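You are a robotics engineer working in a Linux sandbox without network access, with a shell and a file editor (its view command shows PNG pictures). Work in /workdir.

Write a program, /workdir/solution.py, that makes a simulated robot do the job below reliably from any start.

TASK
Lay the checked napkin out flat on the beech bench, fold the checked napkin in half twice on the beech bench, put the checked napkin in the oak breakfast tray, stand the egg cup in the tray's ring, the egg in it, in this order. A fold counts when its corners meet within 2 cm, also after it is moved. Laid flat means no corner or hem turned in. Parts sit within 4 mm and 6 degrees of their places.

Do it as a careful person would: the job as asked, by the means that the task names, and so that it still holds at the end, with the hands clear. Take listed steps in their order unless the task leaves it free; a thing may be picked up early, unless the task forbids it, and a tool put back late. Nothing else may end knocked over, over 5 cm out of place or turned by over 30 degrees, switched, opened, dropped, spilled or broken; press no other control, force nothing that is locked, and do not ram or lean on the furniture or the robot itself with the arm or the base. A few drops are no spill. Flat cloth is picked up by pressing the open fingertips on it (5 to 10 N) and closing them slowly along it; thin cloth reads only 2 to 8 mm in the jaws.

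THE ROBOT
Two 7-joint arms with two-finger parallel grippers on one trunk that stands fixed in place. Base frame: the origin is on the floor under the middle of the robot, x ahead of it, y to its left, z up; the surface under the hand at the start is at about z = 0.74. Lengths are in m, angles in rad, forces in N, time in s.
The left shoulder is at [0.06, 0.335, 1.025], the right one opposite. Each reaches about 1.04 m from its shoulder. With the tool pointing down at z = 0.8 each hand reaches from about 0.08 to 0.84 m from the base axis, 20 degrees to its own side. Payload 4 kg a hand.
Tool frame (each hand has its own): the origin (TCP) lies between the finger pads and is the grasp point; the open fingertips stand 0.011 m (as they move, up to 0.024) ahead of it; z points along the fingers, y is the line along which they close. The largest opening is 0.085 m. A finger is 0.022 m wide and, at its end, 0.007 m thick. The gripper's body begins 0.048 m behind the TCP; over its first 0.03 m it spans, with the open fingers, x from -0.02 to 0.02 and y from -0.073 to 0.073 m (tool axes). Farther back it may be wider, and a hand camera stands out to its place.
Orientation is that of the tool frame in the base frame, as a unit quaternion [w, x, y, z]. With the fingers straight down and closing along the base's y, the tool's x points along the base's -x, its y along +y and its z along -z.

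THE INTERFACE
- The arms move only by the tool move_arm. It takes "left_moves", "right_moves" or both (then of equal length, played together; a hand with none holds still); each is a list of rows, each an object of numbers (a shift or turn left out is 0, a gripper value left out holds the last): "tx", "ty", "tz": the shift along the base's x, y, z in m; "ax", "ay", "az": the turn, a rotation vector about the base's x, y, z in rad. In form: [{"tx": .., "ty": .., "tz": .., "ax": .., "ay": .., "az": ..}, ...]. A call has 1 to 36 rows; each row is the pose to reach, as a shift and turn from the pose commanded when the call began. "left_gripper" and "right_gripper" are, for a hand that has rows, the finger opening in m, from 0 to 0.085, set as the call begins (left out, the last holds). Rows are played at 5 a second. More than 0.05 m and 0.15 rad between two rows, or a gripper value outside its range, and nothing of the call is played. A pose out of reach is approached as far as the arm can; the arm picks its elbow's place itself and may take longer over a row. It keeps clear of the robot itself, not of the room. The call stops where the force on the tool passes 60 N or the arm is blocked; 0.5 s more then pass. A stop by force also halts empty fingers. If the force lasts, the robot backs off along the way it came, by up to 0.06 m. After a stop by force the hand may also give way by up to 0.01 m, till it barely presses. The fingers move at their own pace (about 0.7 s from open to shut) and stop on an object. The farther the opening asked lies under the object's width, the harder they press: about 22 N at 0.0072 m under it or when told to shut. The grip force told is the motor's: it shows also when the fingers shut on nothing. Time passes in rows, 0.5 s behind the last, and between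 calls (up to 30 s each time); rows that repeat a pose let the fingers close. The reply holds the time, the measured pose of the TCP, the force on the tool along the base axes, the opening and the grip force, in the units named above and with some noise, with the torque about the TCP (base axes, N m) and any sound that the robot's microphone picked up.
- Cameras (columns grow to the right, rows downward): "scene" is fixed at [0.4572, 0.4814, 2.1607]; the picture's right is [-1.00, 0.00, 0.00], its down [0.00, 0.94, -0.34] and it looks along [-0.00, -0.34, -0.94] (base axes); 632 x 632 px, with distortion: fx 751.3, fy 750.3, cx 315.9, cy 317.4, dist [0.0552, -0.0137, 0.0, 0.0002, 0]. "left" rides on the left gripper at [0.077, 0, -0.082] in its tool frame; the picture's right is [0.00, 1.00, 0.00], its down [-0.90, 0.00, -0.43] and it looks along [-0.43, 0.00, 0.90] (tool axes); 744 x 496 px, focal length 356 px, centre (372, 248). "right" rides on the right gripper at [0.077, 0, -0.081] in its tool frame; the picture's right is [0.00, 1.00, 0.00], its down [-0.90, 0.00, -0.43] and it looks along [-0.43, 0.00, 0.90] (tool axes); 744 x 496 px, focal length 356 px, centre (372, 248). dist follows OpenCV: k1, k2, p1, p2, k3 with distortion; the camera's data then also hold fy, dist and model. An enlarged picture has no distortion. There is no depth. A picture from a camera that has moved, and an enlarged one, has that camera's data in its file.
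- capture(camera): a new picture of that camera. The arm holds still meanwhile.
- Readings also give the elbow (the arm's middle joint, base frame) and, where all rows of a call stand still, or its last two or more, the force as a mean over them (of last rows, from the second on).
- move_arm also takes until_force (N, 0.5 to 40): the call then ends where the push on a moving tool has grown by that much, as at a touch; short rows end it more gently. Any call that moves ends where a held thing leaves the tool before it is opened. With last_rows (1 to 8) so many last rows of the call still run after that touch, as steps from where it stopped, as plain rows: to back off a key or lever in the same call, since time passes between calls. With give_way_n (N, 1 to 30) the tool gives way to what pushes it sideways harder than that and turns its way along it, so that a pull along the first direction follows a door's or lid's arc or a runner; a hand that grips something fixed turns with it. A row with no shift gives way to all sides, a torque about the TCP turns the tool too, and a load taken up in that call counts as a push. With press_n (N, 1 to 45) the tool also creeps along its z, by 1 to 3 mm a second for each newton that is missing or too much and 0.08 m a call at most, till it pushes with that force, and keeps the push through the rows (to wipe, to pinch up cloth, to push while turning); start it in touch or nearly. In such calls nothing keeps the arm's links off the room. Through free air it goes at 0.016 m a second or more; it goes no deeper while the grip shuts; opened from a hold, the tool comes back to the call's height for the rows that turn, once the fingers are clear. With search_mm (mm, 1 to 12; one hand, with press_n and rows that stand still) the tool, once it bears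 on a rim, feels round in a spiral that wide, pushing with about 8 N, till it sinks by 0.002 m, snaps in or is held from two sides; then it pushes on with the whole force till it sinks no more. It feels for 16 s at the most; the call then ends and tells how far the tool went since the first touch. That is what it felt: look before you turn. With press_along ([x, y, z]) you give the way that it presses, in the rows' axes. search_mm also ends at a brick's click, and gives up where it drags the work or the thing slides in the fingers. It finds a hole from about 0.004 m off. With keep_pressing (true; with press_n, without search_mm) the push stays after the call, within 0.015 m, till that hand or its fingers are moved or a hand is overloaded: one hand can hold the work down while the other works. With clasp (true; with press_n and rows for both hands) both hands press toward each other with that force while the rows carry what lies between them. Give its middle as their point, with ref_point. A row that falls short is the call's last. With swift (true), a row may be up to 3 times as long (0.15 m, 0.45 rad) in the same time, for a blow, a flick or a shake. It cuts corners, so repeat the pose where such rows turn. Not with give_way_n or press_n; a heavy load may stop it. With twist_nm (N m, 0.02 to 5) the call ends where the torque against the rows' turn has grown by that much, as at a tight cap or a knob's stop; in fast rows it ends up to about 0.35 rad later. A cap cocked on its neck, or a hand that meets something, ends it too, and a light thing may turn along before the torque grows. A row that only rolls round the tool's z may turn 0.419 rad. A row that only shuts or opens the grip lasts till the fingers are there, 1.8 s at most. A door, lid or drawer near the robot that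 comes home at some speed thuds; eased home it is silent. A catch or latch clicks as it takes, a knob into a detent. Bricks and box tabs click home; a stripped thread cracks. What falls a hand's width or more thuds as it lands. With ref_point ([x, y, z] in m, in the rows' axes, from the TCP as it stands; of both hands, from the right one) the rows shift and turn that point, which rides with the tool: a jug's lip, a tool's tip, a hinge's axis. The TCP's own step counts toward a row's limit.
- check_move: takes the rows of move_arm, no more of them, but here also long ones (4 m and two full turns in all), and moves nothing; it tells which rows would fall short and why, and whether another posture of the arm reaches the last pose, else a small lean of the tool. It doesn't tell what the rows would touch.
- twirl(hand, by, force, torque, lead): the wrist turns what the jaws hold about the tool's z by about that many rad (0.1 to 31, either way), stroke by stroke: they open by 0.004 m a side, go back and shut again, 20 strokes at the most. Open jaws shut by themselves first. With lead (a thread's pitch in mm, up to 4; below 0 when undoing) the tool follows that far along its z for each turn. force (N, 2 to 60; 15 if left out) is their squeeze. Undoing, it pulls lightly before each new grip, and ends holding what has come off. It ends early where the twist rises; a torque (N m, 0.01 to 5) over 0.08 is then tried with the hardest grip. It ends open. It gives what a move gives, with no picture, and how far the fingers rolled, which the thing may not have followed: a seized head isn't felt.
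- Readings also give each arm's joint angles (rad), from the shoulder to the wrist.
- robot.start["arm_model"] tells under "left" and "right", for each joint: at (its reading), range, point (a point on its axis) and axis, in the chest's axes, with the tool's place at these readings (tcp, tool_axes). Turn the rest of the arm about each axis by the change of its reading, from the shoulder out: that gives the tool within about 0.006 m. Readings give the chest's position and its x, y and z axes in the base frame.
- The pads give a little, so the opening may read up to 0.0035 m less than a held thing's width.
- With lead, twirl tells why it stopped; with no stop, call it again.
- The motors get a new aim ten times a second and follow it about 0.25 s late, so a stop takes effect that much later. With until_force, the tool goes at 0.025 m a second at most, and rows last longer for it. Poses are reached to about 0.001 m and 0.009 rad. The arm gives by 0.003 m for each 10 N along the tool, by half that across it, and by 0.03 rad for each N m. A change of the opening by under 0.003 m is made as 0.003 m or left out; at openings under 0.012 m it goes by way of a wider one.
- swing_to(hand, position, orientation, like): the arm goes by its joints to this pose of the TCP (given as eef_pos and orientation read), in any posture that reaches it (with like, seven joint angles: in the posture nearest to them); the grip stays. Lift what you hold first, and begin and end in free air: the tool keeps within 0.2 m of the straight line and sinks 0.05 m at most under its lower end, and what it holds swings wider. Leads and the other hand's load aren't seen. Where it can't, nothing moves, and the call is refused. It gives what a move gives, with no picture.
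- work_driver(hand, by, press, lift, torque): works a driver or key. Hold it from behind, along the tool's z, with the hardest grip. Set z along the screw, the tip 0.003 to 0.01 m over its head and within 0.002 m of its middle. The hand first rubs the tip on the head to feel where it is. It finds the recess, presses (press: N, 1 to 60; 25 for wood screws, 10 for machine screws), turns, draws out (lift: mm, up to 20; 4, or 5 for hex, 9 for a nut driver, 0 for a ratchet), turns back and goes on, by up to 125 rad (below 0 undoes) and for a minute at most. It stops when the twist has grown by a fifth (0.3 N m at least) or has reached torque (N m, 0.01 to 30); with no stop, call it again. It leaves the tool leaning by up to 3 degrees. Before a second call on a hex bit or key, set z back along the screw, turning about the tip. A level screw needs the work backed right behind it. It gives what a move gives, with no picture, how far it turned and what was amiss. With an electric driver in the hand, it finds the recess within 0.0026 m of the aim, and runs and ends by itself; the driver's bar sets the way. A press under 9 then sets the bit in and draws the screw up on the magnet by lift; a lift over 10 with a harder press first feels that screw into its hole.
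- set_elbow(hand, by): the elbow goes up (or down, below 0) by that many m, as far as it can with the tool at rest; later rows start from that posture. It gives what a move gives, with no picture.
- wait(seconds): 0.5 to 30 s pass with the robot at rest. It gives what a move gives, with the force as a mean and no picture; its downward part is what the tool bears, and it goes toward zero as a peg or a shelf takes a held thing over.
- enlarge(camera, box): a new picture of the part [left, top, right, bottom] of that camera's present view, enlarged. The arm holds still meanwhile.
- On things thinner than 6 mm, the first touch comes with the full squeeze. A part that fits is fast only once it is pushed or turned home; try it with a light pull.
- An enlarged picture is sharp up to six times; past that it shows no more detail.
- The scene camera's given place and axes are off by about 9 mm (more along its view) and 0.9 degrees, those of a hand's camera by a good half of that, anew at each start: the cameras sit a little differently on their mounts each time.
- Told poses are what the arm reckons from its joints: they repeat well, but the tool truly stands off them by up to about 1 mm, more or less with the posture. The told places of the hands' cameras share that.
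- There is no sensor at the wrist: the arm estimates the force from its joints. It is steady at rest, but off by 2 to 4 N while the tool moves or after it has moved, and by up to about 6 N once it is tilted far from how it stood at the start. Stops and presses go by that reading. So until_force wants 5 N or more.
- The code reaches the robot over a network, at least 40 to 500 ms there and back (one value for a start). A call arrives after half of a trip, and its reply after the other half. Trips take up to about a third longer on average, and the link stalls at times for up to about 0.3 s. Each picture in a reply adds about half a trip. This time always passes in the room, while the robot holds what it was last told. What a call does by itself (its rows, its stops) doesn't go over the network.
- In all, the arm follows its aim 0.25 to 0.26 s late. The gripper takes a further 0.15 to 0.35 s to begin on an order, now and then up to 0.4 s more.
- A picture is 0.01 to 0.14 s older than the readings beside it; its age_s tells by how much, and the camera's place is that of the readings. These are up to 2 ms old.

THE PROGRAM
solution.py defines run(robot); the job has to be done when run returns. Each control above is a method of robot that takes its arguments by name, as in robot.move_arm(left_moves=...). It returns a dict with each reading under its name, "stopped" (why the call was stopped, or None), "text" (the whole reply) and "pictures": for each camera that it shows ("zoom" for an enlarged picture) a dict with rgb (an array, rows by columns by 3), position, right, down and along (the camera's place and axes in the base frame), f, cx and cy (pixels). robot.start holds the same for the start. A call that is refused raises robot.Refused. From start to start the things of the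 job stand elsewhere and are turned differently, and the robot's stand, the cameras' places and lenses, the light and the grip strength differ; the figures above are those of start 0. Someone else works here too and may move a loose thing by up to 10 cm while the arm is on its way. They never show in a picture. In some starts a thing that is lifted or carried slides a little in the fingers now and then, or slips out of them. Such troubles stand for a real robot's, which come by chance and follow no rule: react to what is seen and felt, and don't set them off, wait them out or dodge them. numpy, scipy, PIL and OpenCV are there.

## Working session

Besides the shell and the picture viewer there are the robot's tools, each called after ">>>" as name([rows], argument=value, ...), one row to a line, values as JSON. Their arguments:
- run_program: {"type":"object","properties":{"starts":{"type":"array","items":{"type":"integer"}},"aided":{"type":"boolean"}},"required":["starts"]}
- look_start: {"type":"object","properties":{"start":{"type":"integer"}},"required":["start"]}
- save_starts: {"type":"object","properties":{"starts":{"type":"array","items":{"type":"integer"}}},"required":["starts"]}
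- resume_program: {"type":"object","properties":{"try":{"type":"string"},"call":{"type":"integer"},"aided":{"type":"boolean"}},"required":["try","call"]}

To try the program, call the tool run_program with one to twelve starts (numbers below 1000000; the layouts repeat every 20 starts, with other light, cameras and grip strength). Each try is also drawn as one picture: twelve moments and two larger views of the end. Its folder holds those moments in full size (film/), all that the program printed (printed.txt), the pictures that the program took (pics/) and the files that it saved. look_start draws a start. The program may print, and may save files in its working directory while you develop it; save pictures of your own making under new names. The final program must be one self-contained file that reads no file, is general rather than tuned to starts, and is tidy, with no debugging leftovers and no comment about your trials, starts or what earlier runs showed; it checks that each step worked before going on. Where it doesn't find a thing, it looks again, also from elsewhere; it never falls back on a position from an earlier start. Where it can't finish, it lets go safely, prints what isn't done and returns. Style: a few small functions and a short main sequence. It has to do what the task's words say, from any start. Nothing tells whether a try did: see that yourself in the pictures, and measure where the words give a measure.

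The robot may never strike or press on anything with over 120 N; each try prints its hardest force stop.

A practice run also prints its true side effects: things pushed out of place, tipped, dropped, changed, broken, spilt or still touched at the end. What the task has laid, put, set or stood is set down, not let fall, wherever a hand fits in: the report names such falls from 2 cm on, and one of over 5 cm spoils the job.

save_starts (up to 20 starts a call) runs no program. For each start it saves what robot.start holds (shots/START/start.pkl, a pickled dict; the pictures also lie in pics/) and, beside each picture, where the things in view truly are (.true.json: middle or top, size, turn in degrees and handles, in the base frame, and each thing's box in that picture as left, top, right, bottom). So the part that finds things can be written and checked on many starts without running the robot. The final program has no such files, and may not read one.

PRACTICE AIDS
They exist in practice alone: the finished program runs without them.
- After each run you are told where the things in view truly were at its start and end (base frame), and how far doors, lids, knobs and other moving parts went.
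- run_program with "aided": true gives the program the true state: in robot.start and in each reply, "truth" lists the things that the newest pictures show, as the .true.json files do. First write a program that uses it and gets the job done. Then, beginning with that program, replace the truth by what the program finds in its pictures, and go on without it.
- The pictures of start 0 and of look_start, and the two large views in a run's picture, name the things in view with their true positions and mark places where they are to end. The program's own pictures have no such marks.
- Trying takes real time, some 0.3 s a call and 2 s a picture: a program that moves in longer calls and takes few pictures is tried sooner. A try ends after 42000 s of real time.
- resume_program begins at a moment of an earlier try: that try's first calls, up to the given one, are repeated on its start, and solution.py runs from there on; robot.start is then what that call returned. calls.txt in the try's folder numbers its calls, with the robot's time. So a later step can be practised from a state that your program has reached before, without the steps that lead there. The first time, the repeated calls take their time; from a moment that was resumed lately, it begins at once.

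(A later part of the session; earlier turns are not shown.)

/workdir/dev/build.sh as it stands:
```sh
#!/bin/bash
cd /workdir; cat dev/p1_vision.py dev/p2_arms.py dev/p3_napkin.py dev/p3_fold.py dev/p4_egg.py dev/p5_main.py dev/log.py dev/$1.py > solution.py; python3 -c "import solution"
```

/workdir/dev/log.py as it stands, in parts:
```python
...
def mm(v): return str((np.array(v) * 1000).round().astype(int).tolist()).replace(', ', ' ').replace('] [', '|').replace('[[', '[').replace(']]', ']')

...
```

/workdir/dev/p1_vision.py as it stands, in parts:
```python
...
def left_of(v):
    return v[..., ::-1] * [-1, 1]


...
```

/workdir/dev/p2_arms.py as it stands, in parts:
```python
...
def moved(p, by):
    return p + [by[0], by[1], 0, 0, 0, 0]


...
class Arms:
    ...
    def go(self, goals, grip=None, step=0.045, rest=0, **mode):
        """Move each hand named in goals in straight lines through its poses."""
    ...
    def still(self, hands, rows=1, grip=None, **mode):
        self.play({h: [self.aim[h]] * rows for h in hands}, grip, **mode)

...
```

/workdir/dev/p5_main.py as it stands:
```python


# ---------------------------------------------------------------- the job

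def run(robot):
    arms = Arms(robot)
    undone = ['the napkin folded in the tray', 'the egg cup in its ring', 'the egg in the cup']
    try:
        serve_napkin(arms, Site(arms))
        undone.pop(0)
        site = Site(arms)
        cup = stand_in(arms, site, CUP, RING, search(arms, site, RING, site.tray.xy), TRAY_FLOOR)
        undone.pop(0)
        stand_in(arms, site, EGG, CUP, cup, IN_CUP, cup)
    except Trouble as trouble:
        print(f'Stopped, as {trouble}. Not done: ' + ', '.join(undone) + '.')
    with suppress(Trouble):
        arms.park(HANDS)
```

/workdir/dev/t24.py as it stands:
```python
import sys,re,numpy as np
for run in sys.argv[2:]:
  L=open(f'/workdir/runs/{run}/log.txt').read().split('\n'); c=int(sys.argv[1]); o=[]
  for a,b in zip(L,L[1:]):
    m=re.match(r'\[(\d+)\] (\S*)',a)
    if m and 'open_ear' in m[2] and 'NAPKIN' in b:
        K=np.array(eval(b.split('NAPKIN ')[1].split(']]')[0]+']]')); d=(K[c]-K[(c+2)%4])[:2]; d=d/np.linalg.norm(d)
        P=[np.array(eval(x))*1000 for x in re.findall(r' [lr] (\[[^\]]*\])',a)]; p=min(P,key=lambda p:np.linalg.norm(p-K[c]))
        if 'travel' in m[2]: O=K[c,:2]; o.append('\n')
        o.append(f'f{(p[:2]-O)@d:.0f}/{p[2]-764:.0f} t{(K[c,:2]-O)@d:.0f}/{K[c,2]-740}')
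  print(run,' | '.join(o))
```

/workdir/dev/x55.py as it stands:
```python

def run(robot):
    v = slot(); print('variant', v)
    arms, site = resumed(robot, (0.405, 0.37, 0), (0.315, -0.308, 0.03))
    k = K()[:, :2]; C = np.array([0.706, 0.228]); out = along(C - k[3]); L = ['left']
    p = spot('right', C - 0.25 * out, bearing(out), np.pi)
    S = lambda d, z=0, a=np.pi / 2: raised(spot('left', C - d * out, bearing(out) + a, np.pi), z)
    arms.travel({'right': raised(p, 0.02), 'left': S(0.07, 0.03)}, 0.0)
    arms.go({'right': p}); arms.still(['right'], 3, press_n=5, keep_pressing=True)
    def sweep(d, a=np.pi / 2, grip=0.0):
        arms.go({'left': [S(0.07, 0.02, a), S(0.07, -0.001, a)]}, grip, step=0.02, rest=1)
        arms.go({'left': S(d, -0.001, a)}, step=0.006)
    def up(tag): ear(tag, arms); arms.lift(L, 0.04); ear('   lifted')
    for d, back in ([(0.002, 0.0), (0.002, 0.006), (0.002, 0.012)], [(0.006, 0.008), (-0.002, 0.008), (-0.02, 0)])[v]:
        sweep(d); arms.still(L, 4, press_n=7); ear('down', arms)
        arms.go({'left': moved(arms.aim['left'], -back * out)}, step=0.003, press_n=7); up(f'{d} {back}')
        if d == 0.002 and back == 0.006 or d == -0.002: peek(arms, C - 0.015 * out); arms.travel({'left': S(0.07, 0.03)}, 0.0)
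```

>>> resume_program(try="225_start182", call=67, aided=true)

```text
start 182: the program ran to its end; ended at 231 s after 22 calls; force stops 0; side effects: none; picture: runs/243_start182/film.png
truly, at the start (base frame, m): checked napkin middle [0.558, -0.334, 0.759], its own corners [[0.585, -0.296, 0.741], [0.645, -0.387, 0.741], [0.528, -0.406, 0.741], [0.434, -0.224, 0.741]], 27% lying open; beech bench top [0.585, 0.19, 0.74], turned -90.0 degrees; oak breakfast tray top [0.443, 0.37, 0.746], turned -90.0 degrees; egg cup middle [0.307, -0.345, 0.771], turned 163.0 degrees; boiled egg middle [0.314, -0.263, 0.777], turned 2.0 degrees; egg board middle [0.315, -0.308, 0.752], turned 2.0 degrees; oak breakfast tray middle [0.405, 0.37, 0.751], turned -90.0 degrees
truly, at the end (base frame, m): checked napkin middle [0.526, 0.037, 0.741], its own corners [[0.331, 0.213, 0.742], [0.697, 0.218, 0.756], [0.714, -0.145, 0.748], [0.352, -0.155, 0.741]], 98% lying open; beech bench top [0.585, 0.19, 0.74], turned -90.0 degrees; oak breakfast tray top [0.443, 0.37, 0.746], turned -90.0 degrees; egg cup middle [0.307, -0.345, 0.771], turned 163.0 degrees; boiled egg middle [0.314, -0.263, 0.777], turned 2.0 degrees; oak breakfast tray middle [0.405, 0.37, 0.751], turned -90.0 degrees
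[5] t=195 seen 0.99 m0.50 [369 367 377 366] h0.65 | 0.99 [369 355 357 362] 0.751 ear [702 229]
[20] after [697 218 756] [366 363 508] 
[22] t=230 seen 0.99 m0.76 [369 367 373 374] h0.68 | 0.98 [369 366 363 362] 0.756 False
```

```bash
cd /workdir; python3 dev/t24.py 1 242_start182 243_start182
```

```text
242_start182 
 | f-47/22 t0/10 | f-45/3 t0/10 | f-46/4 t0/10 | f15/3 t25/4 | f27/3 t26/2 | f22/1 t20/0 | f27/1 t21/0 | f23/0 t17/0 | f28/0 t20/6 | f24/0 t18/4 | f30/-0 t20/6 | f26/-0 t19/5 | f34/0 t20/6 | f30/-0 t18/6 | f25/45 t18/9
243_start182 
 | f-45/23 t0/10 | f-45/3 t0/10 | f-44/3 t0/10 | f17/2 t26/2 | f29/4 t25/3 | f23/1 t19/0 | f29/0 t13/15 | f25/0 t13/16 | f30/0 t13/16 | f25/0 t13/16 | f32/-0 t13/16 | f28/-0 t13/16 | f34/0 t13/16 | f31/-0 t13/16 | f27/46 t13/16
```

```bash
cd /workdir; rm -rf dev/lock/*; python3 - <<'E'
s=open('dev/x55.py').read()
s=s[:s.index('    for d, back in')]+'''    side = left_of(out)
    for d, f, by, tw in ([(0.005, 7, -0.01 * side, 0), (0.005, 7, 0.01 * side, 0), (0.001, 7, -0.014 * side, 0), (0.009, 7, -0.014 * side, 0)],
                      [(0.005, 7, 0 * side, 0.45), (0.005, 7, 0 * side, -0.45), (0.005, 7, 0.01 * (out - side), 0), (0.005, 15, -0.006 * side, 0)])[v]:
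        sweep(d); arms.still(L, 4, press_n=f)
        arms.go({'left': moved(arms.aim['left'], by) + [0, 0, 0, tw, 0, 0]}, step=0.003, press_n=f); up(f'{d} {mm(by)} {tw}')
'''
open('dev/x55.py','w').write(s)
E
dev/build.sh x55
```

```text
(no output)
```

>>> resume_program(try="225_start182", call=67, aided=true)

```text
start 182: the program ran to its end; ended at 238 s after 26 calls; force stops 0; side effects: napkin is still touched; picture: runs/244_start182/film.png
truly, at the start (base frame, m): checked napkin middle [0.558, -0.334, 0.759], its own corners [[0.585, -0.296, 0.741], [0.645, -0.387, 0.741], [0.528, -0.406, 0.741], [0.434, -0.224, 0.741]], 27% lying open; beech bench top [0.585, 0.19, 0.74], turned -90.0 degrees; oak breakfast tray top [0.443, 0.37, 0.746], turned -90.0 degrees; egg cup middle [0.307, -0.345, 0.771], turned 163.0 degrees; boiled egg middle [0.314, -0.263, 0.777], turned 2.0 degrees; egg board middle [0.315, -0.308, 0.752], turned 2.0 degrees; oak breakfast tray middle [0.405, 0.37, 0.751], turned -90.0 degrees
truly, at the end (base frame, m): checked napkin middle [0.532, 0.037, 0.742], its own corners [[0.348, 0.225, 0.742], [0.712, 0.206, 0.758], [0.714, -0.145, 0.748], [0.35, -0.15, 0.741]], 97% lying open; beech bench top [0.585, 0.19, 0.74], turned -90.0 degrees; oak breakfast tray top [0.443, 0.37, 0.746], turned -90.0 degrees; boiled egg middle [0.314, -0.263, 0.777], turned 2.0 degrees; oak breakfast tray middle [0.405, 0.37, 0.751], turned -90.0 degrees; egg board middle [0.315, -0.308, 0.752], turned 2.0 degrees
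variant 0
[10] 0.005 [7 -7] 0 [715 221 740] [379 366 522] [711 218 739]
[11]    lifted [702 213 758] [366 358 507] 
[15] 0.005 [-7 7] 0 [707 230 740] [370 375 523] [697 229 739]
[16]    lifted [696 220 758] [359 366 508] 
[20] 0.001 [10 -10] 0 [719 220 740] [379 365 523] [717 219 739]
[21]    lifted [706 212 758] [366 357 509] 
[25] 0.009 [10 -10] 0 [726 214 740] [378 359 523] [711 213 739]
[26]    lifted [712 206 758] [365 351 508]
```

>>> resume_program(try="225_start182", call=67, aided=true)

```text
start 182: the program ran to its end; ended at 237 s after 26 calls; force stops 0; side effects: napkin is still touched; picture: runs/245_start182/film.png
truly, at the start (base frame, m): checked napkin middle [0.558, -0.334, 0.759], its own corners [[0.585, -0.296, 0.741], [0.645, -0.387, 0.741], [0.528, -0.406, 0.741], [0.434, -0.224, 0.741]], 27% lying open; beech bench top [0.585, 0.19, 0.74], turned -90.0 degrees; oak breakfast tray top [0.443, 0.37, 0.746], turned -90.0 degrees; egg cup middle [0.307, -0.345, 0.771], turned 163.0 degrees; boiled egg middle [0.314, -0.263, 0.777], turned 2.0 degrees; egg board middle [0.315, -0.308, 0.752], turned 2.0 degrees; oak breakfast tray middle [0.405, 0.37, 0.751], turned -90.0 degrees
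truly, at the end (base frame, m): checked napkin middle [0.532, 0.038, 0.741], its own corners [[0.346, 0.224, 0.742], [0.719, 0.219, 0.749], [0.714, -0.146, 0.748], [0.351, -0.15, 0.741]], 98% lying open; beech bench top [0.585, 0.19, 0.74], turned -90.0 degrees; oak breakfast tray top [0.443, 0.37, 0.746], turned -90.0 degrees; boiled egg middle [0.314, -0.263, 0.777], turned 2.0 degrees; oak breakfast tray middle [0.405, 0.37, 0.751], turned -90.0 degrees; egg board middle [0.315, -0.308, 0.752], turned 2.0 degrees
variant 1
[10] 0.005 [0 0] 0.45 [706 228 740] [371 373 521] [705 225 739]
[11]    lifted [704 225 750] [369 370 517] 
[15] 0.005 [0 0] -0.45 [710 224 740] [375 369 521] [704 224 739]
[16]    lifted [705 225 749] [370 370 518] 
[20] 0.005 [14 1] 0 [723 228 740] [379 374 531] [718 225 739]
[21]    lifted [715 223 749] [371 368 522] 
[25] 0.005 [4 -4] 0 [724 222 740] [378 368 527] [709 222 736]
[26]    lifted [719 219 749] [373 365 521]
```

```bash
cd /workdir; ls; ls dev; wc -l dev/p*.py; cat dev/build.sh; cat dev/ed.py
```

```text
__pycache__
dev
pics
runs
shots
solution.py
start0
act1.py
build.sh
cal.py
crop.py
e1.py
e10.py
e11.py
e2.py
e3.py
e4.py
e5.py
e6.py
e7.py
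e8.py
e9.py
ed.py
g.sh
ids.py
kin.py
last.sh
ld.py
lib0.py
lib1.py
lock
log.py
lp.py
m.py
mock.py
p1_v1.py
p1_v2.py
p1_vision.py
p2_arms.py
p3_fold.py
p3_fold_v1.py
p3_fold_v2.py
p3_napkin.py
p3_old.py
p3_v2.py
p3_v3.py
p3_v4.py
p3_v5.py
p3_v6.py
p3_v7.py
p3_v8.py
p4_egg.py
p5_main.py
sv.py
t1.py
t10.py
t11.py
t12.py
t13.py
t14.py
t15.py
t16.py
t17.py
t18.py
t19.py
t2.py
t20.py
t21.py
t22.py
t23.py
t24.py
t3.py
t4.py
t5.py
t6.py
t7.py
t8.py
t9.py
tops.py
vis.py
x1.py
x10.py
x11.py
x12.py
x13.py
x14.py
x15.py
x16.py
x17.py
x18.py
x19.py
x2.py
x20.py
x21.py
x22.py
x23.py
x24.py
x25.py
x26.py
x27.py
x28.py
x29.py
x3.py
x30.py
x31.py
x32.py
x33.py
x34.py
x35.py
x36.py
x37.py
x38.py
x39.py
x4.py
x40.py
x41.py
x42.py
x43.py
x44.py
x45.py
x46.py
x47.py
x48.py
x49.py
x5.py
x50.py
x51.py
x52.py
x53.py
x54.py
x55.py
x56.py
x6.py
x7.py
x8.py
x9.py
z2.py
zm.py
zz.py
   387 dev/p1_v1.py
   392 dev/p1_v2.py
   430 dev/p1_vision.py
   180 dev/p2_arms.py
   182 dev/p3_fold.py
   127 dev/p3_fold_v1.py
   162 dev/p3_fold_v2.py
   373 dev/p3_napkin.py
   325 dev/p3_old.py
   343 dev/p3_v2.py
   451 dev/p3_v3.py
   384 dev/p3_v4.py
   420 dev/p3_v5.py
   318 dev/p3_v6.py
   366 dev/p3_v7.py
   386 dev/p3_v8.py
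   135 dev/p4_egg.py
    18 dev/p5_main.py
  5379 total
#!/bin/bash
cd /workdir; cat dev/p1_vision.py dev/p2_arms.py dev/p3_napkin.py dev/p3_fold.py dev/p4_egg.py dev/p5_main.py dev/log.py dev/$1.py > solution.py; python3 -c "import solution"
def sub(f,a,b):
    s=open(f).read(); assert s.count(a)==1,(f,a,s.count(a)); open(f,'w').write(s.replace(a,b))
def cut(f,a,b,new=''):
    s=open(f).read(); i=s.index(a); j=s.index(b,i); open(f,'w').write(s[:i]+new+s[j:])
V,A,N,F,G,M=('/workdir/dev/'+n+'.py' for n in ('p1_vision','p2_arms','p3_napkin','p3_fold','p4_egg','p5_main'))
```

```bash
cd /workdir; cat dev/p1_vision.py
```

```text
"""Spread and fold the napkin, lay it in the tray, then set the egg cup in its ring and the egg in the cup."""
from collections import namedtuple
from contextlib import suppress
from itertools import takewhile

import cv2
import numpy as np
from scipy import ndimage
from scipy.optimize import least_squares
from scipy.spatial.transform import Rotation

HANDS = ('left', 'right')
SIDE = {'left': 1, 'right': -1}
BENCH = 0.74                    # height of the bench top
NAPKIN = 0.374                  # side of the napkin as it lies
CHECK = 0.03                    # period of its stripes
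HEM = 0.01                      # width of the stripe along each hem
TRAY = np.array([0.32, 0.244, 0.762])      # length and width inside the rim, and the rim's height
TRAY_FLOOR = 0.746
PLACE = 0.038                   # from the tray's middle to that of the part which its ring leaves free
RIM = 0.008                     # thickness of the tray's rim
BOARD = np.array([0.11, 0.2, 0.75])
OPEN = 0.085                    # widest opening of the jaws
TIP = 0.024                     # how far the shut fingertips stand ahead of the TCP


# ---------------------------------------------------------------- geometry

def unit(angle):
    return np.array([np.cos(angle), np.sin(angle)])


def bearing(v):
    return np.arctan2(v[1], v[0])


def wrap(angle, mid=0.0, period=2 * np.pi):
    return mid + (angle - mid + period / 2) % period - period / 2


def norm(v):
    return np.linalg.norm(v, axis=-1)


def along(v):
    return v / norm(v)[..., None]


def left_of(v):
    return v[..., ::-1] * [-1, 1]


def lifted(xy, z):
    xy = np.asarray(xy, float)
    return np.concatenate([xy, np.broadcast_to(z, xy.shape[:-1])[..., None]], -1)


# ---------------------------------------------------------------- pictures

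def axes(pic):
    return np.array([pic['right'], pic['down'], pic['along']])


def project(pic, points):
    q = (points - pic['position']) @ axes(pic).T
    return q[..., :2] / np.maximum(q[..., 2:], 1e-3) * pic['f'] + [pic['cx'], pic['cy']]


def pixels(image, px):
    return ndimage.map_coordinates(image, [px[..., 1] - 0.5, px[..., 0] - 0.5], order=1, mode='nearest')


def remounted(pic, fix):
    """The picture with its camera shifted by fix[:3] and turned by fix[3:], in the camera's own axes."""
    right, down, ahead = Rotation.from_rotvec(fix[3:] @ axes(pic)).apply(axes(pic))
    return dict(pic, position=pic['position'] + fix[:3] @ axes(pic), right=right, down=down, along=ahead)


def mount_error(pic, to_base):
    """How a hand camera truly sits, from the edges of the open finger pads in its picture."""
    edges = [((0.0111, 0.0438, -0.022), (0.0111, 0.0438, 0.008), (0, 1, 0)),
             ((-0.0111, 0.0425, -0.019), (-0.0111, 0.0425, 0.007), (-1, 0, 0)),
             ((-0.007, 0.0425, 0.011), (0.007, 0.0425, 0.011), (0, 0, 1))]
    model = np.array([np.linspace((a, n), (b, n), 14) * [1, s, 1] for s in (1, -1) for a, b, n in edges])
    points = to_base(model[:, :, 0].reshape(-1, 3))
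    px = project(pic, points)
    normal = along(left_of(np.gradient(px.reshape(6, -1, 2), axis=1).reshape(-1, 2)))
    brighter = project(pic, to_base((model[:, :, 0] + 0.001 * model[:, :, 1]).reshape(-1, 3))) - px
    normal *= np.sign(np.sum(normal * brighter, 1))[:, None]
    grey = pic['rgb'].astype(np.float32).mean(-1)
    shifts = np.mgrid[-12:12.1:0.75, -12:12.1:0.75, -24:25:2].reshape(3, -1).T / 1000
    q, n = project(pic, points[::2] - (shifts @ axes(pic))[:, None]), 2.5 * normal[::2]
    soft = cv2.GaussianBlur(np.log(grey + 4), (0, 0), 1.5)
    fix = np.r_[shifts[np.argmax(np.tanh(3 * (pixels(soft, q + n) - pixels(soft, q - n))).mean(1))], 0, 0, 0]
    grey, n = cv2.GaussianBlur(grey, (0, 0), 0.7), normal[:, None]
    for reach in (4, 2.5):
        q = project(remounted(pic, fix), points)[:, None] + np.arange(-reach, reach, 0.1)[:, None] * n
        found = q[np.arange(len(q)), np.argmax(pixels(grey, q + n) - pixels(grey, q - n), 1)]
        fix = least_squares(lambda f: np.r_[np.sum((project(remounted(pic, f), points) - found) * normal, 1), f[3:] / 0.004],
                            fix, loss='soft_l1', f_scale=0.5, x_scale=1e-3).x
    return fix


def past_fingers(pic, to_base, opening=OPEN):
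    """Mask of the pixels that the fingers leave free."""
    free, shut = np.ones(pic['rgb'].shape[:2], np.uint8), 1 - opening / OPEN
    sections = [(0.0125, 0.0125, 0.0415, 0.052), (-0.005, 0.013, 0.0415, 0.059), (-0.04, 0.02, 0.0415, 0.078)]
    for side in (1, -1):
        box = np.array([(s * x, side * (y - 0.0415 * shut), z + 0.013 * shut) for z, x, *ys in sections for y in ys for s in (1, -1)])
        cv2.fillConvexPoly(free, cv2.convexHull(project(pic, to_base(box)).astype(np.int32)), 0)
    free[int(project(pic, to_base(np.array([0.0, 0, -0.018])))[1]):] = 0
    return free


class Top:
    """A picture redrawn as seen from straight above, on the plane at height z: rows run along x, columns along y."""

    def __init__(self, pic, centre, half, z=BENCH + 0.002, res=0.001):
        self.res, self.origin = res, np.asarray(centre[:2]) - half
        n = int(2 * half / res)
        px = project(pic, lifted(self.xy(np.mgrid[:n, :n].transpose(1, 2, 0)), z)).astype(np.float32) - 0.5
        self.seen = cv2.remap(pic['free'], px, None, cv2.INTER_NEAREST) > 0
        self.seen[[0, -1]] = self.seen[:, [0, -1]] = False
        self.rgb = cv2.remap(np.ascontiguousarray(pic['rgb']), px, None, cv2.INTER_LINEAR, borderMode=cv2.BORDER_REPLICATE)
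        self.log = np.log(cv2.GaussianBlur(self.rgb.astype(np.float32), (0, 0), 0.8) + 4)
        r, g, b = self.log.transpose(2, 0, 1)
        self.red, self.tan, self.light = r - g, g - b, (r + g + b) / 3

    def xy(self, ij):
        return self.origin + np.asarray(ij) * self.res

    def at(self, image, xy):
        ij = (xy - self.origin) / self.res
        return ndimage.map_coordinates(image.astype(np.float32), [ij[..., 0], ij[..., 1]], order=1, mode='nearest')


def blur(image, sigma):
    return cv2.GaussianBlur(image.astype(np.float32), (0, 0), sigma)


def disc(radius):
    return cv2.getStructuringElement(cv2.MORPH_ELLIPSE, (2 * max(1, round(radius)) + 1,) * 2)


def grow(mask, radius):
    return cv2.dilate(mask.astype(np.uint8), disc(radius)) > 0


def shrink(mask, radius):
    return cv2.erode(mask.astype(np.uint8), disc(radius)) > 0


def biggest(mask, weight):
    labels, n = ndimage.label(mask)
    return labels == 1 + np.argmax(ndimage.sum(weight, labels, range(1, n + 1))) if n else mask


# ---------------------------------------------------------------- seeing the napkin

Corner = namedtuple('Corner', 'xy back ahead index match')    # back and ahead: its two sides, going anticlockwise
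Hem = namedtuple('Hem', 'ends ways sense tip mate')           # a stretch from a corner on, its ways run anticlockwise


def napkin_mask(top):
    mm = 0.001 / top.res
    lit = top.seen & (top.light > 3.2)
    if not lit.any():
        return None
    redder = top.red - top.tan
    checks = lit & (redder > max(0.5, np.percentile(redder[lit], 20) + 0.6)) & (top.red > 0.55)
    checks = grow(shrink(checks, 1.5 * mm), 1.5 * mm)
    near = biggest(grow(checks, 24 * mm), checks)
    checks &= near
    if checks.sum() < 600 * mm * mm:
        return None
    core = shrink(grow(checks, 24 * mm), 25 * mm)
    cloth = np.median(top.tan[core])
    around = grow(near, 15 * mm) & ~near & top.seen & (top.tan > cloth + 0.12)
    wood = np.median(top.tan[around]) if around.any() else cloth + 0.3
    sure = near & top.seen & (blur(top.tan, 1.5 * mm) < cloth + 0.25 * (wood - cloth)) | core
    sure = biggest(grow(shrink(sure, 2 * mm), 2 * mm), checks)
    rim = grow(sure, 8 * mm) & ~grow(sure, 3 * mm) & top.seen
    wood = (blur(np.minimum(top.tan, wood) * rim, 8 * mm) + 0.01 * wood) / (blur(rim, 8 * mm) + 0.01)
    mask = grow(sure, 6 * mm) & top.seen & (top.tan < (cloth + wood) / 2) | shrink(sure, 2 * mm)
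    white, red = np.percentile(redder[core], (10, 90))
    dyed = redder > white + 0.2 * (red - white)
    bright = top.light * blur(core, 12 * mm) > blur((top.light - 0.12) * core, 12 * mm)
    plain = grow(shrink(mask & (bright | dyed), mm), mm)
    mask = mask & shrink(grow(plain, 12 * mm), 11 * mm) | grow(checks, 3 * mm) & dyed & top.seen
    mask &= grow(shrink(mask, 2 * mm), 3 * mm)
    return ndimage.binary_fill_holes(biggest(mask, checks))


def outline(top, mask):
    """The mask's border, anticlockwise, one point a millimetre."""
    c = max(cv2.findContours(mask.astype(np.uint8), cv2.RETR_EXTERNAL, cv2.CHAIN_APPROX_NONE)[0], key=len)[:, 0, ::-1]
    c = ndimage.gaussian_filter1d(top.xy(c), 1.5, axis=0, mode='wrap')
    if np.sum(left_of(c) * np.roll(c, -1, 0)) < 0:
        c = c[::-1]
    c = c - 0.5 * top.res * left_of(along(np.roll(c, -2, 0) - np.roll(c, 2, 0) + 1e-9))
    c = np.vstack([c, c[:1]])
    s = np.r_[0, np.cumsum(norm(np.diff(c, axis=0)))]
    return np.stack([np.interp(np.arange(0, s[-1], 0.001), s, k) for k in c.T], 1)


def stripes(depth):
    """The pattern at a depth from a hem: 1 in the hem's own colour, -1 in the other."""
    return np.clip(2 * np.sin((HEM - depth) * 2 * np.pi / CHECK), -1, 1)


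def standard(v):
    v = v - v.mean(-1, keepdims=True)
    return v / (norm(v)[..., None] + 1e-6)


def meeting(first, second):
    """Where the lines through two rows of points meet, and the direction of each row."""
    a, b = (along(np.polyfit(np.arange(len(row)), row, 1)[0]) for row in (first, second))
    lengths = np.linalg.lstsq(np.stack([a, -b], 1), second.mean(0) - first.mean(0), rcond=None)[0]
    return first.mean(0) + lengths[0] * a, a, b


class Cloth:
    """The napkin in one picture: its outline, its corners and its stripes."""

    def __init__(self, top, mask):
        self.top, self.mask, self.dye = top, mask, np.exp(-top.red)
        self.edge = outline(top, mask)
        self.centre = (self.edge.min(0) + self.edge.max(0)) / 2
        self.whole = top.seen[grow(mask, 10)].all()
        self.area = mask.sum() * top.res ** 2
        n = len(self.edge)
        back, ahead = along(np.roll(self.edge, 30, 0) - self.edge), along(np.roll(self.edge, -30, 0) - self.edge)
        bend = np.where(np.sum(left_of(ahead) * back, 1) > 0, np.sum(back * ahead, 1), -1)
        tips = [i for i in range(n) if bend[i] > -0.65 and bend[i] == bend[np.arange(i - 25, i + 26) % n].max()]
        in_sight = shrink(top.seen, 7)
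        self.tips = [self.corner_at(i) for i in tips if top.at(in_sight, self.piece(i - 30, i + 30)).all()]
        self.way = along(ndimage.gaussian_filter1d(self.edge, 12, axis=0, order=1, mode='wrap'))
        depth = np.arange(0.002, 0.033, 0.001)
        band = top.at(self.dye, self.edge[:, None] + depth[:, None] * left_of(self.way)[:, None])
        self.hemlike = standard(ndimage.uniform_filter1d(band, 30, axis=0, mode='wrap')) @ standard(stripes(depth))

    def piece(self, i, j):
        return self.edge[np.arange(i, j) % len(self.edge)]

    def corner_at(self, i):
        """A tip of the outline, and how well its stripes match those at a true corner."""
        xy, back, ahead = meeting(self.piece(i - 42, i - 6)[::-1], self.piece(i + 7, i + 43))
        u, v = np.mgrid[0.003:0.048:0.0015, 0.003:0.048:0.0015].reshape(2, -1)
        grid = xy + u[:, None] * back + v[:, None] * ahead
        if norm(xy - self.edge[i]) > 0.012:
            return Corner(self.edge[i], back, ahead, i, 0.0)
        dye = standard(self.top.at(self.dye, grid))
        return Corner(xy, back, ahead, i, np.sqrt(2) * min(abs(dye @ standard(stripes(d))) for d in (u, v)))

    def promise(self, tip):
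        """How likely a tip is a free corner: true to the pattern, crisp and far out."""
        offsets = [(self.piece(tip.index + i, tip.index + i + 35) - tip.xy) @ left_of(side) for i, side in ((-35, tip.back), (0, tip.ahead))]
        return tip.match - min(0.5, 250 * np.sqrt(np.mean(np.square(offsets)))) + 12 * norm(tip.xy - self.edge.mean(0))

    def hem_match(self, a, b):
        """How well the stripes along the outline from corner a to corner b match a hem, at the worst place."""
        match = self.hemlike[np.arange(a.index + 30, a.index + (b.index - a.index) % len(self.edge) - 30) % len(self.edge)]
        return max(match.min(), -match.max()) if len(match) > 70 else 0.0

    def hems(self):
        """The long stretches of hem that run straight from a tip."""
        found = []
        for tip in self.tips:
            for sense, side in ((1, tip.ahead), (-1, tip.back)):
                i = (tip.index + sense * np.arange(40, 345)) % len(self.edge)
                match = self.hemlike[i] * np.sign(self.hemlike[i[0]])
                n = np.argmin(np.r_[(match > 0.3) & (sense * self.way[i] @ side > 0.8), False])
                if n < 190 or match[:n].mean() < 0.62:
                    continue
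                ways = self.way[i[0]], self.way[i[n - 15]]
                end = self.edge[i[n - 1]] + 0.015 * sense * ways[1]
                mate = self.tip_near(end, 0.03) if n > 280 else None
                found.append(Hem((tip.xy, mate.xy if mate else end), ways, sense, tip, mate))
        return found

    def four_tips(self, facing=0.0):
        """The tips at the corners of the box; None if one is lacking."""
        tips = [self.tip_near(xy, 0.05) for xy in self.box(facing)]
        return tips if all(tips) else None

    def box(self, facing=0.0):
        """The corners of the least rectangle round the outline, anticlockwise from the near left one."""
        box = cv2.boxPoints(cv2.minAreaRect(self.edge.astype(np.float32))).astype(float)
        return np.array(sorted(box, key=lambda xy: wrap(bearing(xy - box.mean(0)) - facing, 1.5 * np.pi)))

    def ears(self):
        """The corners that are turned in between two straight hems: where each belongs, and the way out through it."""
        for xy in self.box():
            i = np.argmin(abs((self.edge - xy) @ left_of(along(xy - self.centre))) + 0.5 * norm(self.edge - xy))
            sides = [(i + sense * np.arange(30, 90)) % len(self.edge) for sense in (-1, 1)]
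            corner, back, ahead = meeting(*self.edge[sides])
            tip, gap = self.tip_near(corner, 0.015), norm(self.edge - corner).min()
            hemmed = abs(back @ ahead) < 0.2 and abs(self.hemlike[sides].mean(1)).min() > 0.6
            if hemmed and 0.004 < gap < 0.032 and (not tip or not self.lies_open(tip)):
                yield corner, -along(back + ahead)

    def lies_open(self, tip):
        return tip.match > 0.6 and abs(tip.back @ tip.ahead) < 0.2 and norm(self.edge - tip.xy).min() < 0.0065

    def extent(self):
        """How far the dyed stripes reach along and across those of the top layer."""
        redder = self.top.red - self.top.tan
        white, red = np.percentile(redder[shrink(self.mask, 10)], (10, 90))
        dyed = grow(shrink(self.mask & (redder > white + 0.17 * (red - white)), 1.5), 1.5)
        return np.ptp(self.top.xy(np.argwhere(dyed)) @ self.weave(), axis=0)

    def weave(self):
        """The two directions of the top layer's stripes, as columns."""
        gx, gy = np.gradient(blur(self.dye, 2))
        way = unit(np.angle(np.sum((gx + 1j * gy)[shrink(self.mask, 25)] ** 4)) / 4)
        return np.array([way, left_of(way)]).T

    def curled_at(self, xy):
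        """Whether an edge runs aslant the stripes near xy, as where the top layer's corner is turned over."""
        slopes = np.stack(np.gradient(blur(self.top.light, 0.8)), -1) @ self.weave()
        inside = shrink(self.mask, 6)
        slant, far = blur(abs(slopes).min(-1) * shrink(self.mask, 3), 4)[inside], norm(self.top.xy(np.argwhere(inside)) - xy)
        return slant[far < 0.045].max(initial=0) > 1.8 * np.percentile(slant[(far > 0.05) & (far < 0.11)], 90)

    def tail(self, held):
        """The outline's farthest point from `held`; if that is a true corner, also how many mm of hem lead up to it."""
        i = np.argmax(norm(self.edge - held))
        tip = self.tip_near(self.edge[i], 0.02)
        if tip is None or tip.match < 0.8 or abs(tip.back @ tip.ahead) > 0.3:
            return i, 0
        return tip.index, 30 + np.argmin(np.r_[abs(self.hemlike[(tip.index - np.arange(30, 130)) % len(self.edge)]) > 0.45, False])

    def tip_near(self, xy, reach):
        return min((t for t in self.tips if norm(t.xy - xy) < reach), key=lambda t: norm(t.xy - xy), default=None)

    def stripe_phase(self, xy, direction, depths=(0.008, 0.038)):
        """Distance from xy, a point on the outline, along its direction to the nearest middle of a red stripe."""
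        s = np.arange(-0.04, 0.0401, 0.001)
        band = xy + s[:, None, None] * direction + np.arange(*depths, 0.001)[:, None] * left_of(direction)
        weight = np.exp(-0.5 * (s / 0.015) ** 2)[:, None] * self.top.at(shrink(self.mask & self.top.seen, 2), band)
        k = np.broadcast_to(2 * np.pi / CHECK * s[:, None], weight.shape)
        rows = np.concatenate([np.stack([np.cos(k), np.sin(k)], -1), np.broadcast_to(np.eye(k.shape[1]), k.shape + k.shape[1:])], -1)
        root = np.sqrt(weight).ravel()
        c = np.linalg.lstsq(rows.reshape(root.size, -1) * root[:, None], -self.top.at(self.dye, band).ravel() * root, rcond=None)[0]
        return bearing(c) * CHECK / (2 * np.pi)


def see_napkin(pic, centre, half, res=0.001, height=0.002):
    top = Top(pic, centre, half, BENCH + height, res)
    mask = napkin_mask(top)
    return None if mask is None else Cloth(top, mask)


# ---------------------------------------------------------------- seeing the tray and the board

Frame = namedtuple('Frame', 'xy turn match')


def rectangle(size, frame):
    ex = unit(frame.turn)
    return frame.xy + np.array([(1, 1), (-1, 1), (-1, -1), (1, -1)]) * size[:2] / 2 @ np.array([ex, left_of(ex)])


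def depth_in(size, frame, xy):
    """How far a point lies inside a rectangle; below 0 outside it."""
    return cv2.pointPolygonTest(rectangle(size, frame).astype(np.float32), tuple(map(float, xy)), True)


def find_rectangle(pic, size, centre, half, step):
    """Where the light steps up (or down, below 0) going out over all four sides of a rectangle of this size."""
    best = Frame(np.asarray(centre, float), 0.0, 0.0)
    for res, turns in ((0.003, np.arange(-0.7, 0.71, 0.035)), (0.001, np.arange(-0.035, 0.036, 0.007))):
        top = Top(pic, best.xy, half, size[2], res)
        light = np.where(top.seen, top.light, np.nan)
        a, b, n = round(size[0] / 2 / res), round(size[1] / 2 / res), len(light)
        found = []
        for turn in best.turn + turns:
            warp = cv2.getRotationMatrix2D((n / 2, n / 2), -np.degrees(turn), 1)
            gx, gy = np.tanh(np.nan_to_num(np.gradient(cv2.warpAffine(light, warp, (n, n), borderValue=np.nan))) / step)
            gx, gy = ndimage.uniform_filter1d(gx, 2 * b, 1), ndimage.uniform_filter1d(gy, 2 * a, 0)
            score = (gx[2 * a:, b:-b] - gx[:-2 * a, b:-b] + gy[a:-a, 2 * b:] - gy[a:-a, :-2 * b]) / 4
            i, j = (np.unravel_index(np.argmax(score), score.shape) + np.array([a, b]) - n / 2) * res
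            found.append(Frame(top.xy(n / 2) + i * unit(turn) + j * left_of(unit(turn)), turn, float(score.max())))
        best, half = max(found, key=lambda f: f.match), max(size[:2]) / 2 + 0.02
    return best


def rim_offset(pic, xy, across):
    """How far from xy, going `across`, the middle of the rim's top lies: a band lighter than both its sides."""
    top = Top(pic, xy, 0.07, TRAY[2], 0.0005)
    offsets = np.arange(-0.01, 0.0101, 0.0005)
    lines = xy + offsets[:, None, None] * across + np.linspace(-0.04, 0.04, 40)[:, None] * left_of(across)
    steps = [np.subtract(*(top.at(top.light, lines + side * (RIM / 2 + d) * across).mean(1) for d in (-0.001, 0.001))) for side in (1, -1)]
    return offsets[np.argmax(np.tanh(np.divide(steps, 0.15)).sum(0))]


def jut_past(pic, xy, across):
    """How far the napkin's stripes reach from xy on the rim, going `across`."""
    top = Top(pic, xy, 0.07, TRAY[2] + 0.002, 0.0005)
    offsets, s = np.arange(-0.005, 0.04, 0.0005), np.linspace(-CHECK, CHECK, 60, endpoint=False)
    lines = top.at(top.red, xy + offsets[:, None, None] * across + s[:, None] * left_of(across))
    return offsets[np.argmax(abs(lines @ np.exp(2j * np.pi * s / CHECK)) / len(s) < 0.035)]


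# ---------------------------------------------------------------- seeing the round things

# level: height of the widest circle over the foot; hue: weights of the red, tan and light by which it stands out;
# hold: height of the fingertips on it; early: how much too soon the hand may be stopped when it is set in its place
Round = namedtuple('Round', 'name radius level hue hold early')
CUP = Round('egg cup', 0.025, 0.042, (-0.5, -0.5, 0), 0.022, 0.004)
EGG = Round('egg', 0.0215, 0.026, (2, 0.7, 0.15), 0.016, 0.009)
RING = Round('ring', 0.03, 0.01, (-0.6, 0.6, 0.15), None, None)
Circle = namedtuple('Circle', 'xy match')


def find_circle(pic, thing, centre, half, floor):
    """The middle of a round thing that stands at height floor: where its hue steps down all round."""
    for res, gap, step in ((0.0015, 0.003, 0.05), (0.0004, 0.0012, 0.15)):
        top = Top(pic, centre, half + thing.radius + gap, floor + thing.level, res)
        hue = blur(np.dot(np.stack([top.red, top.tan, top.light], -1), thing.hue), 0.0006 / res)
        hue[~top.seen | grow(shrink(top.red - top.tan > 0.45, 0.002 / res), 0.008 / res)] = np.nan
        ways = unit(np.arange(48) * np.pi / 24).T
        steps = (np.subtract(*(np.roll(hue, np.rint(-r / res * way).astype(int), (0, 1)) for r in (thing.radius - gap, thing.radius + gap)))
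                 for way in ways)
        edge = int((thing.radius + gap) / res)
        score = sum(np.nan_to_num(np.tanh(s / step)) for s in steps)[edge:-edge, edge:-edge] / len(ways)
        centre = top.xy(np.add(np.unravel_index(np.argmax(score), score.shape), edge))
        match, half = score.max() if res > 0.001 else match, 0.004
    return Circle(centre, match)
```

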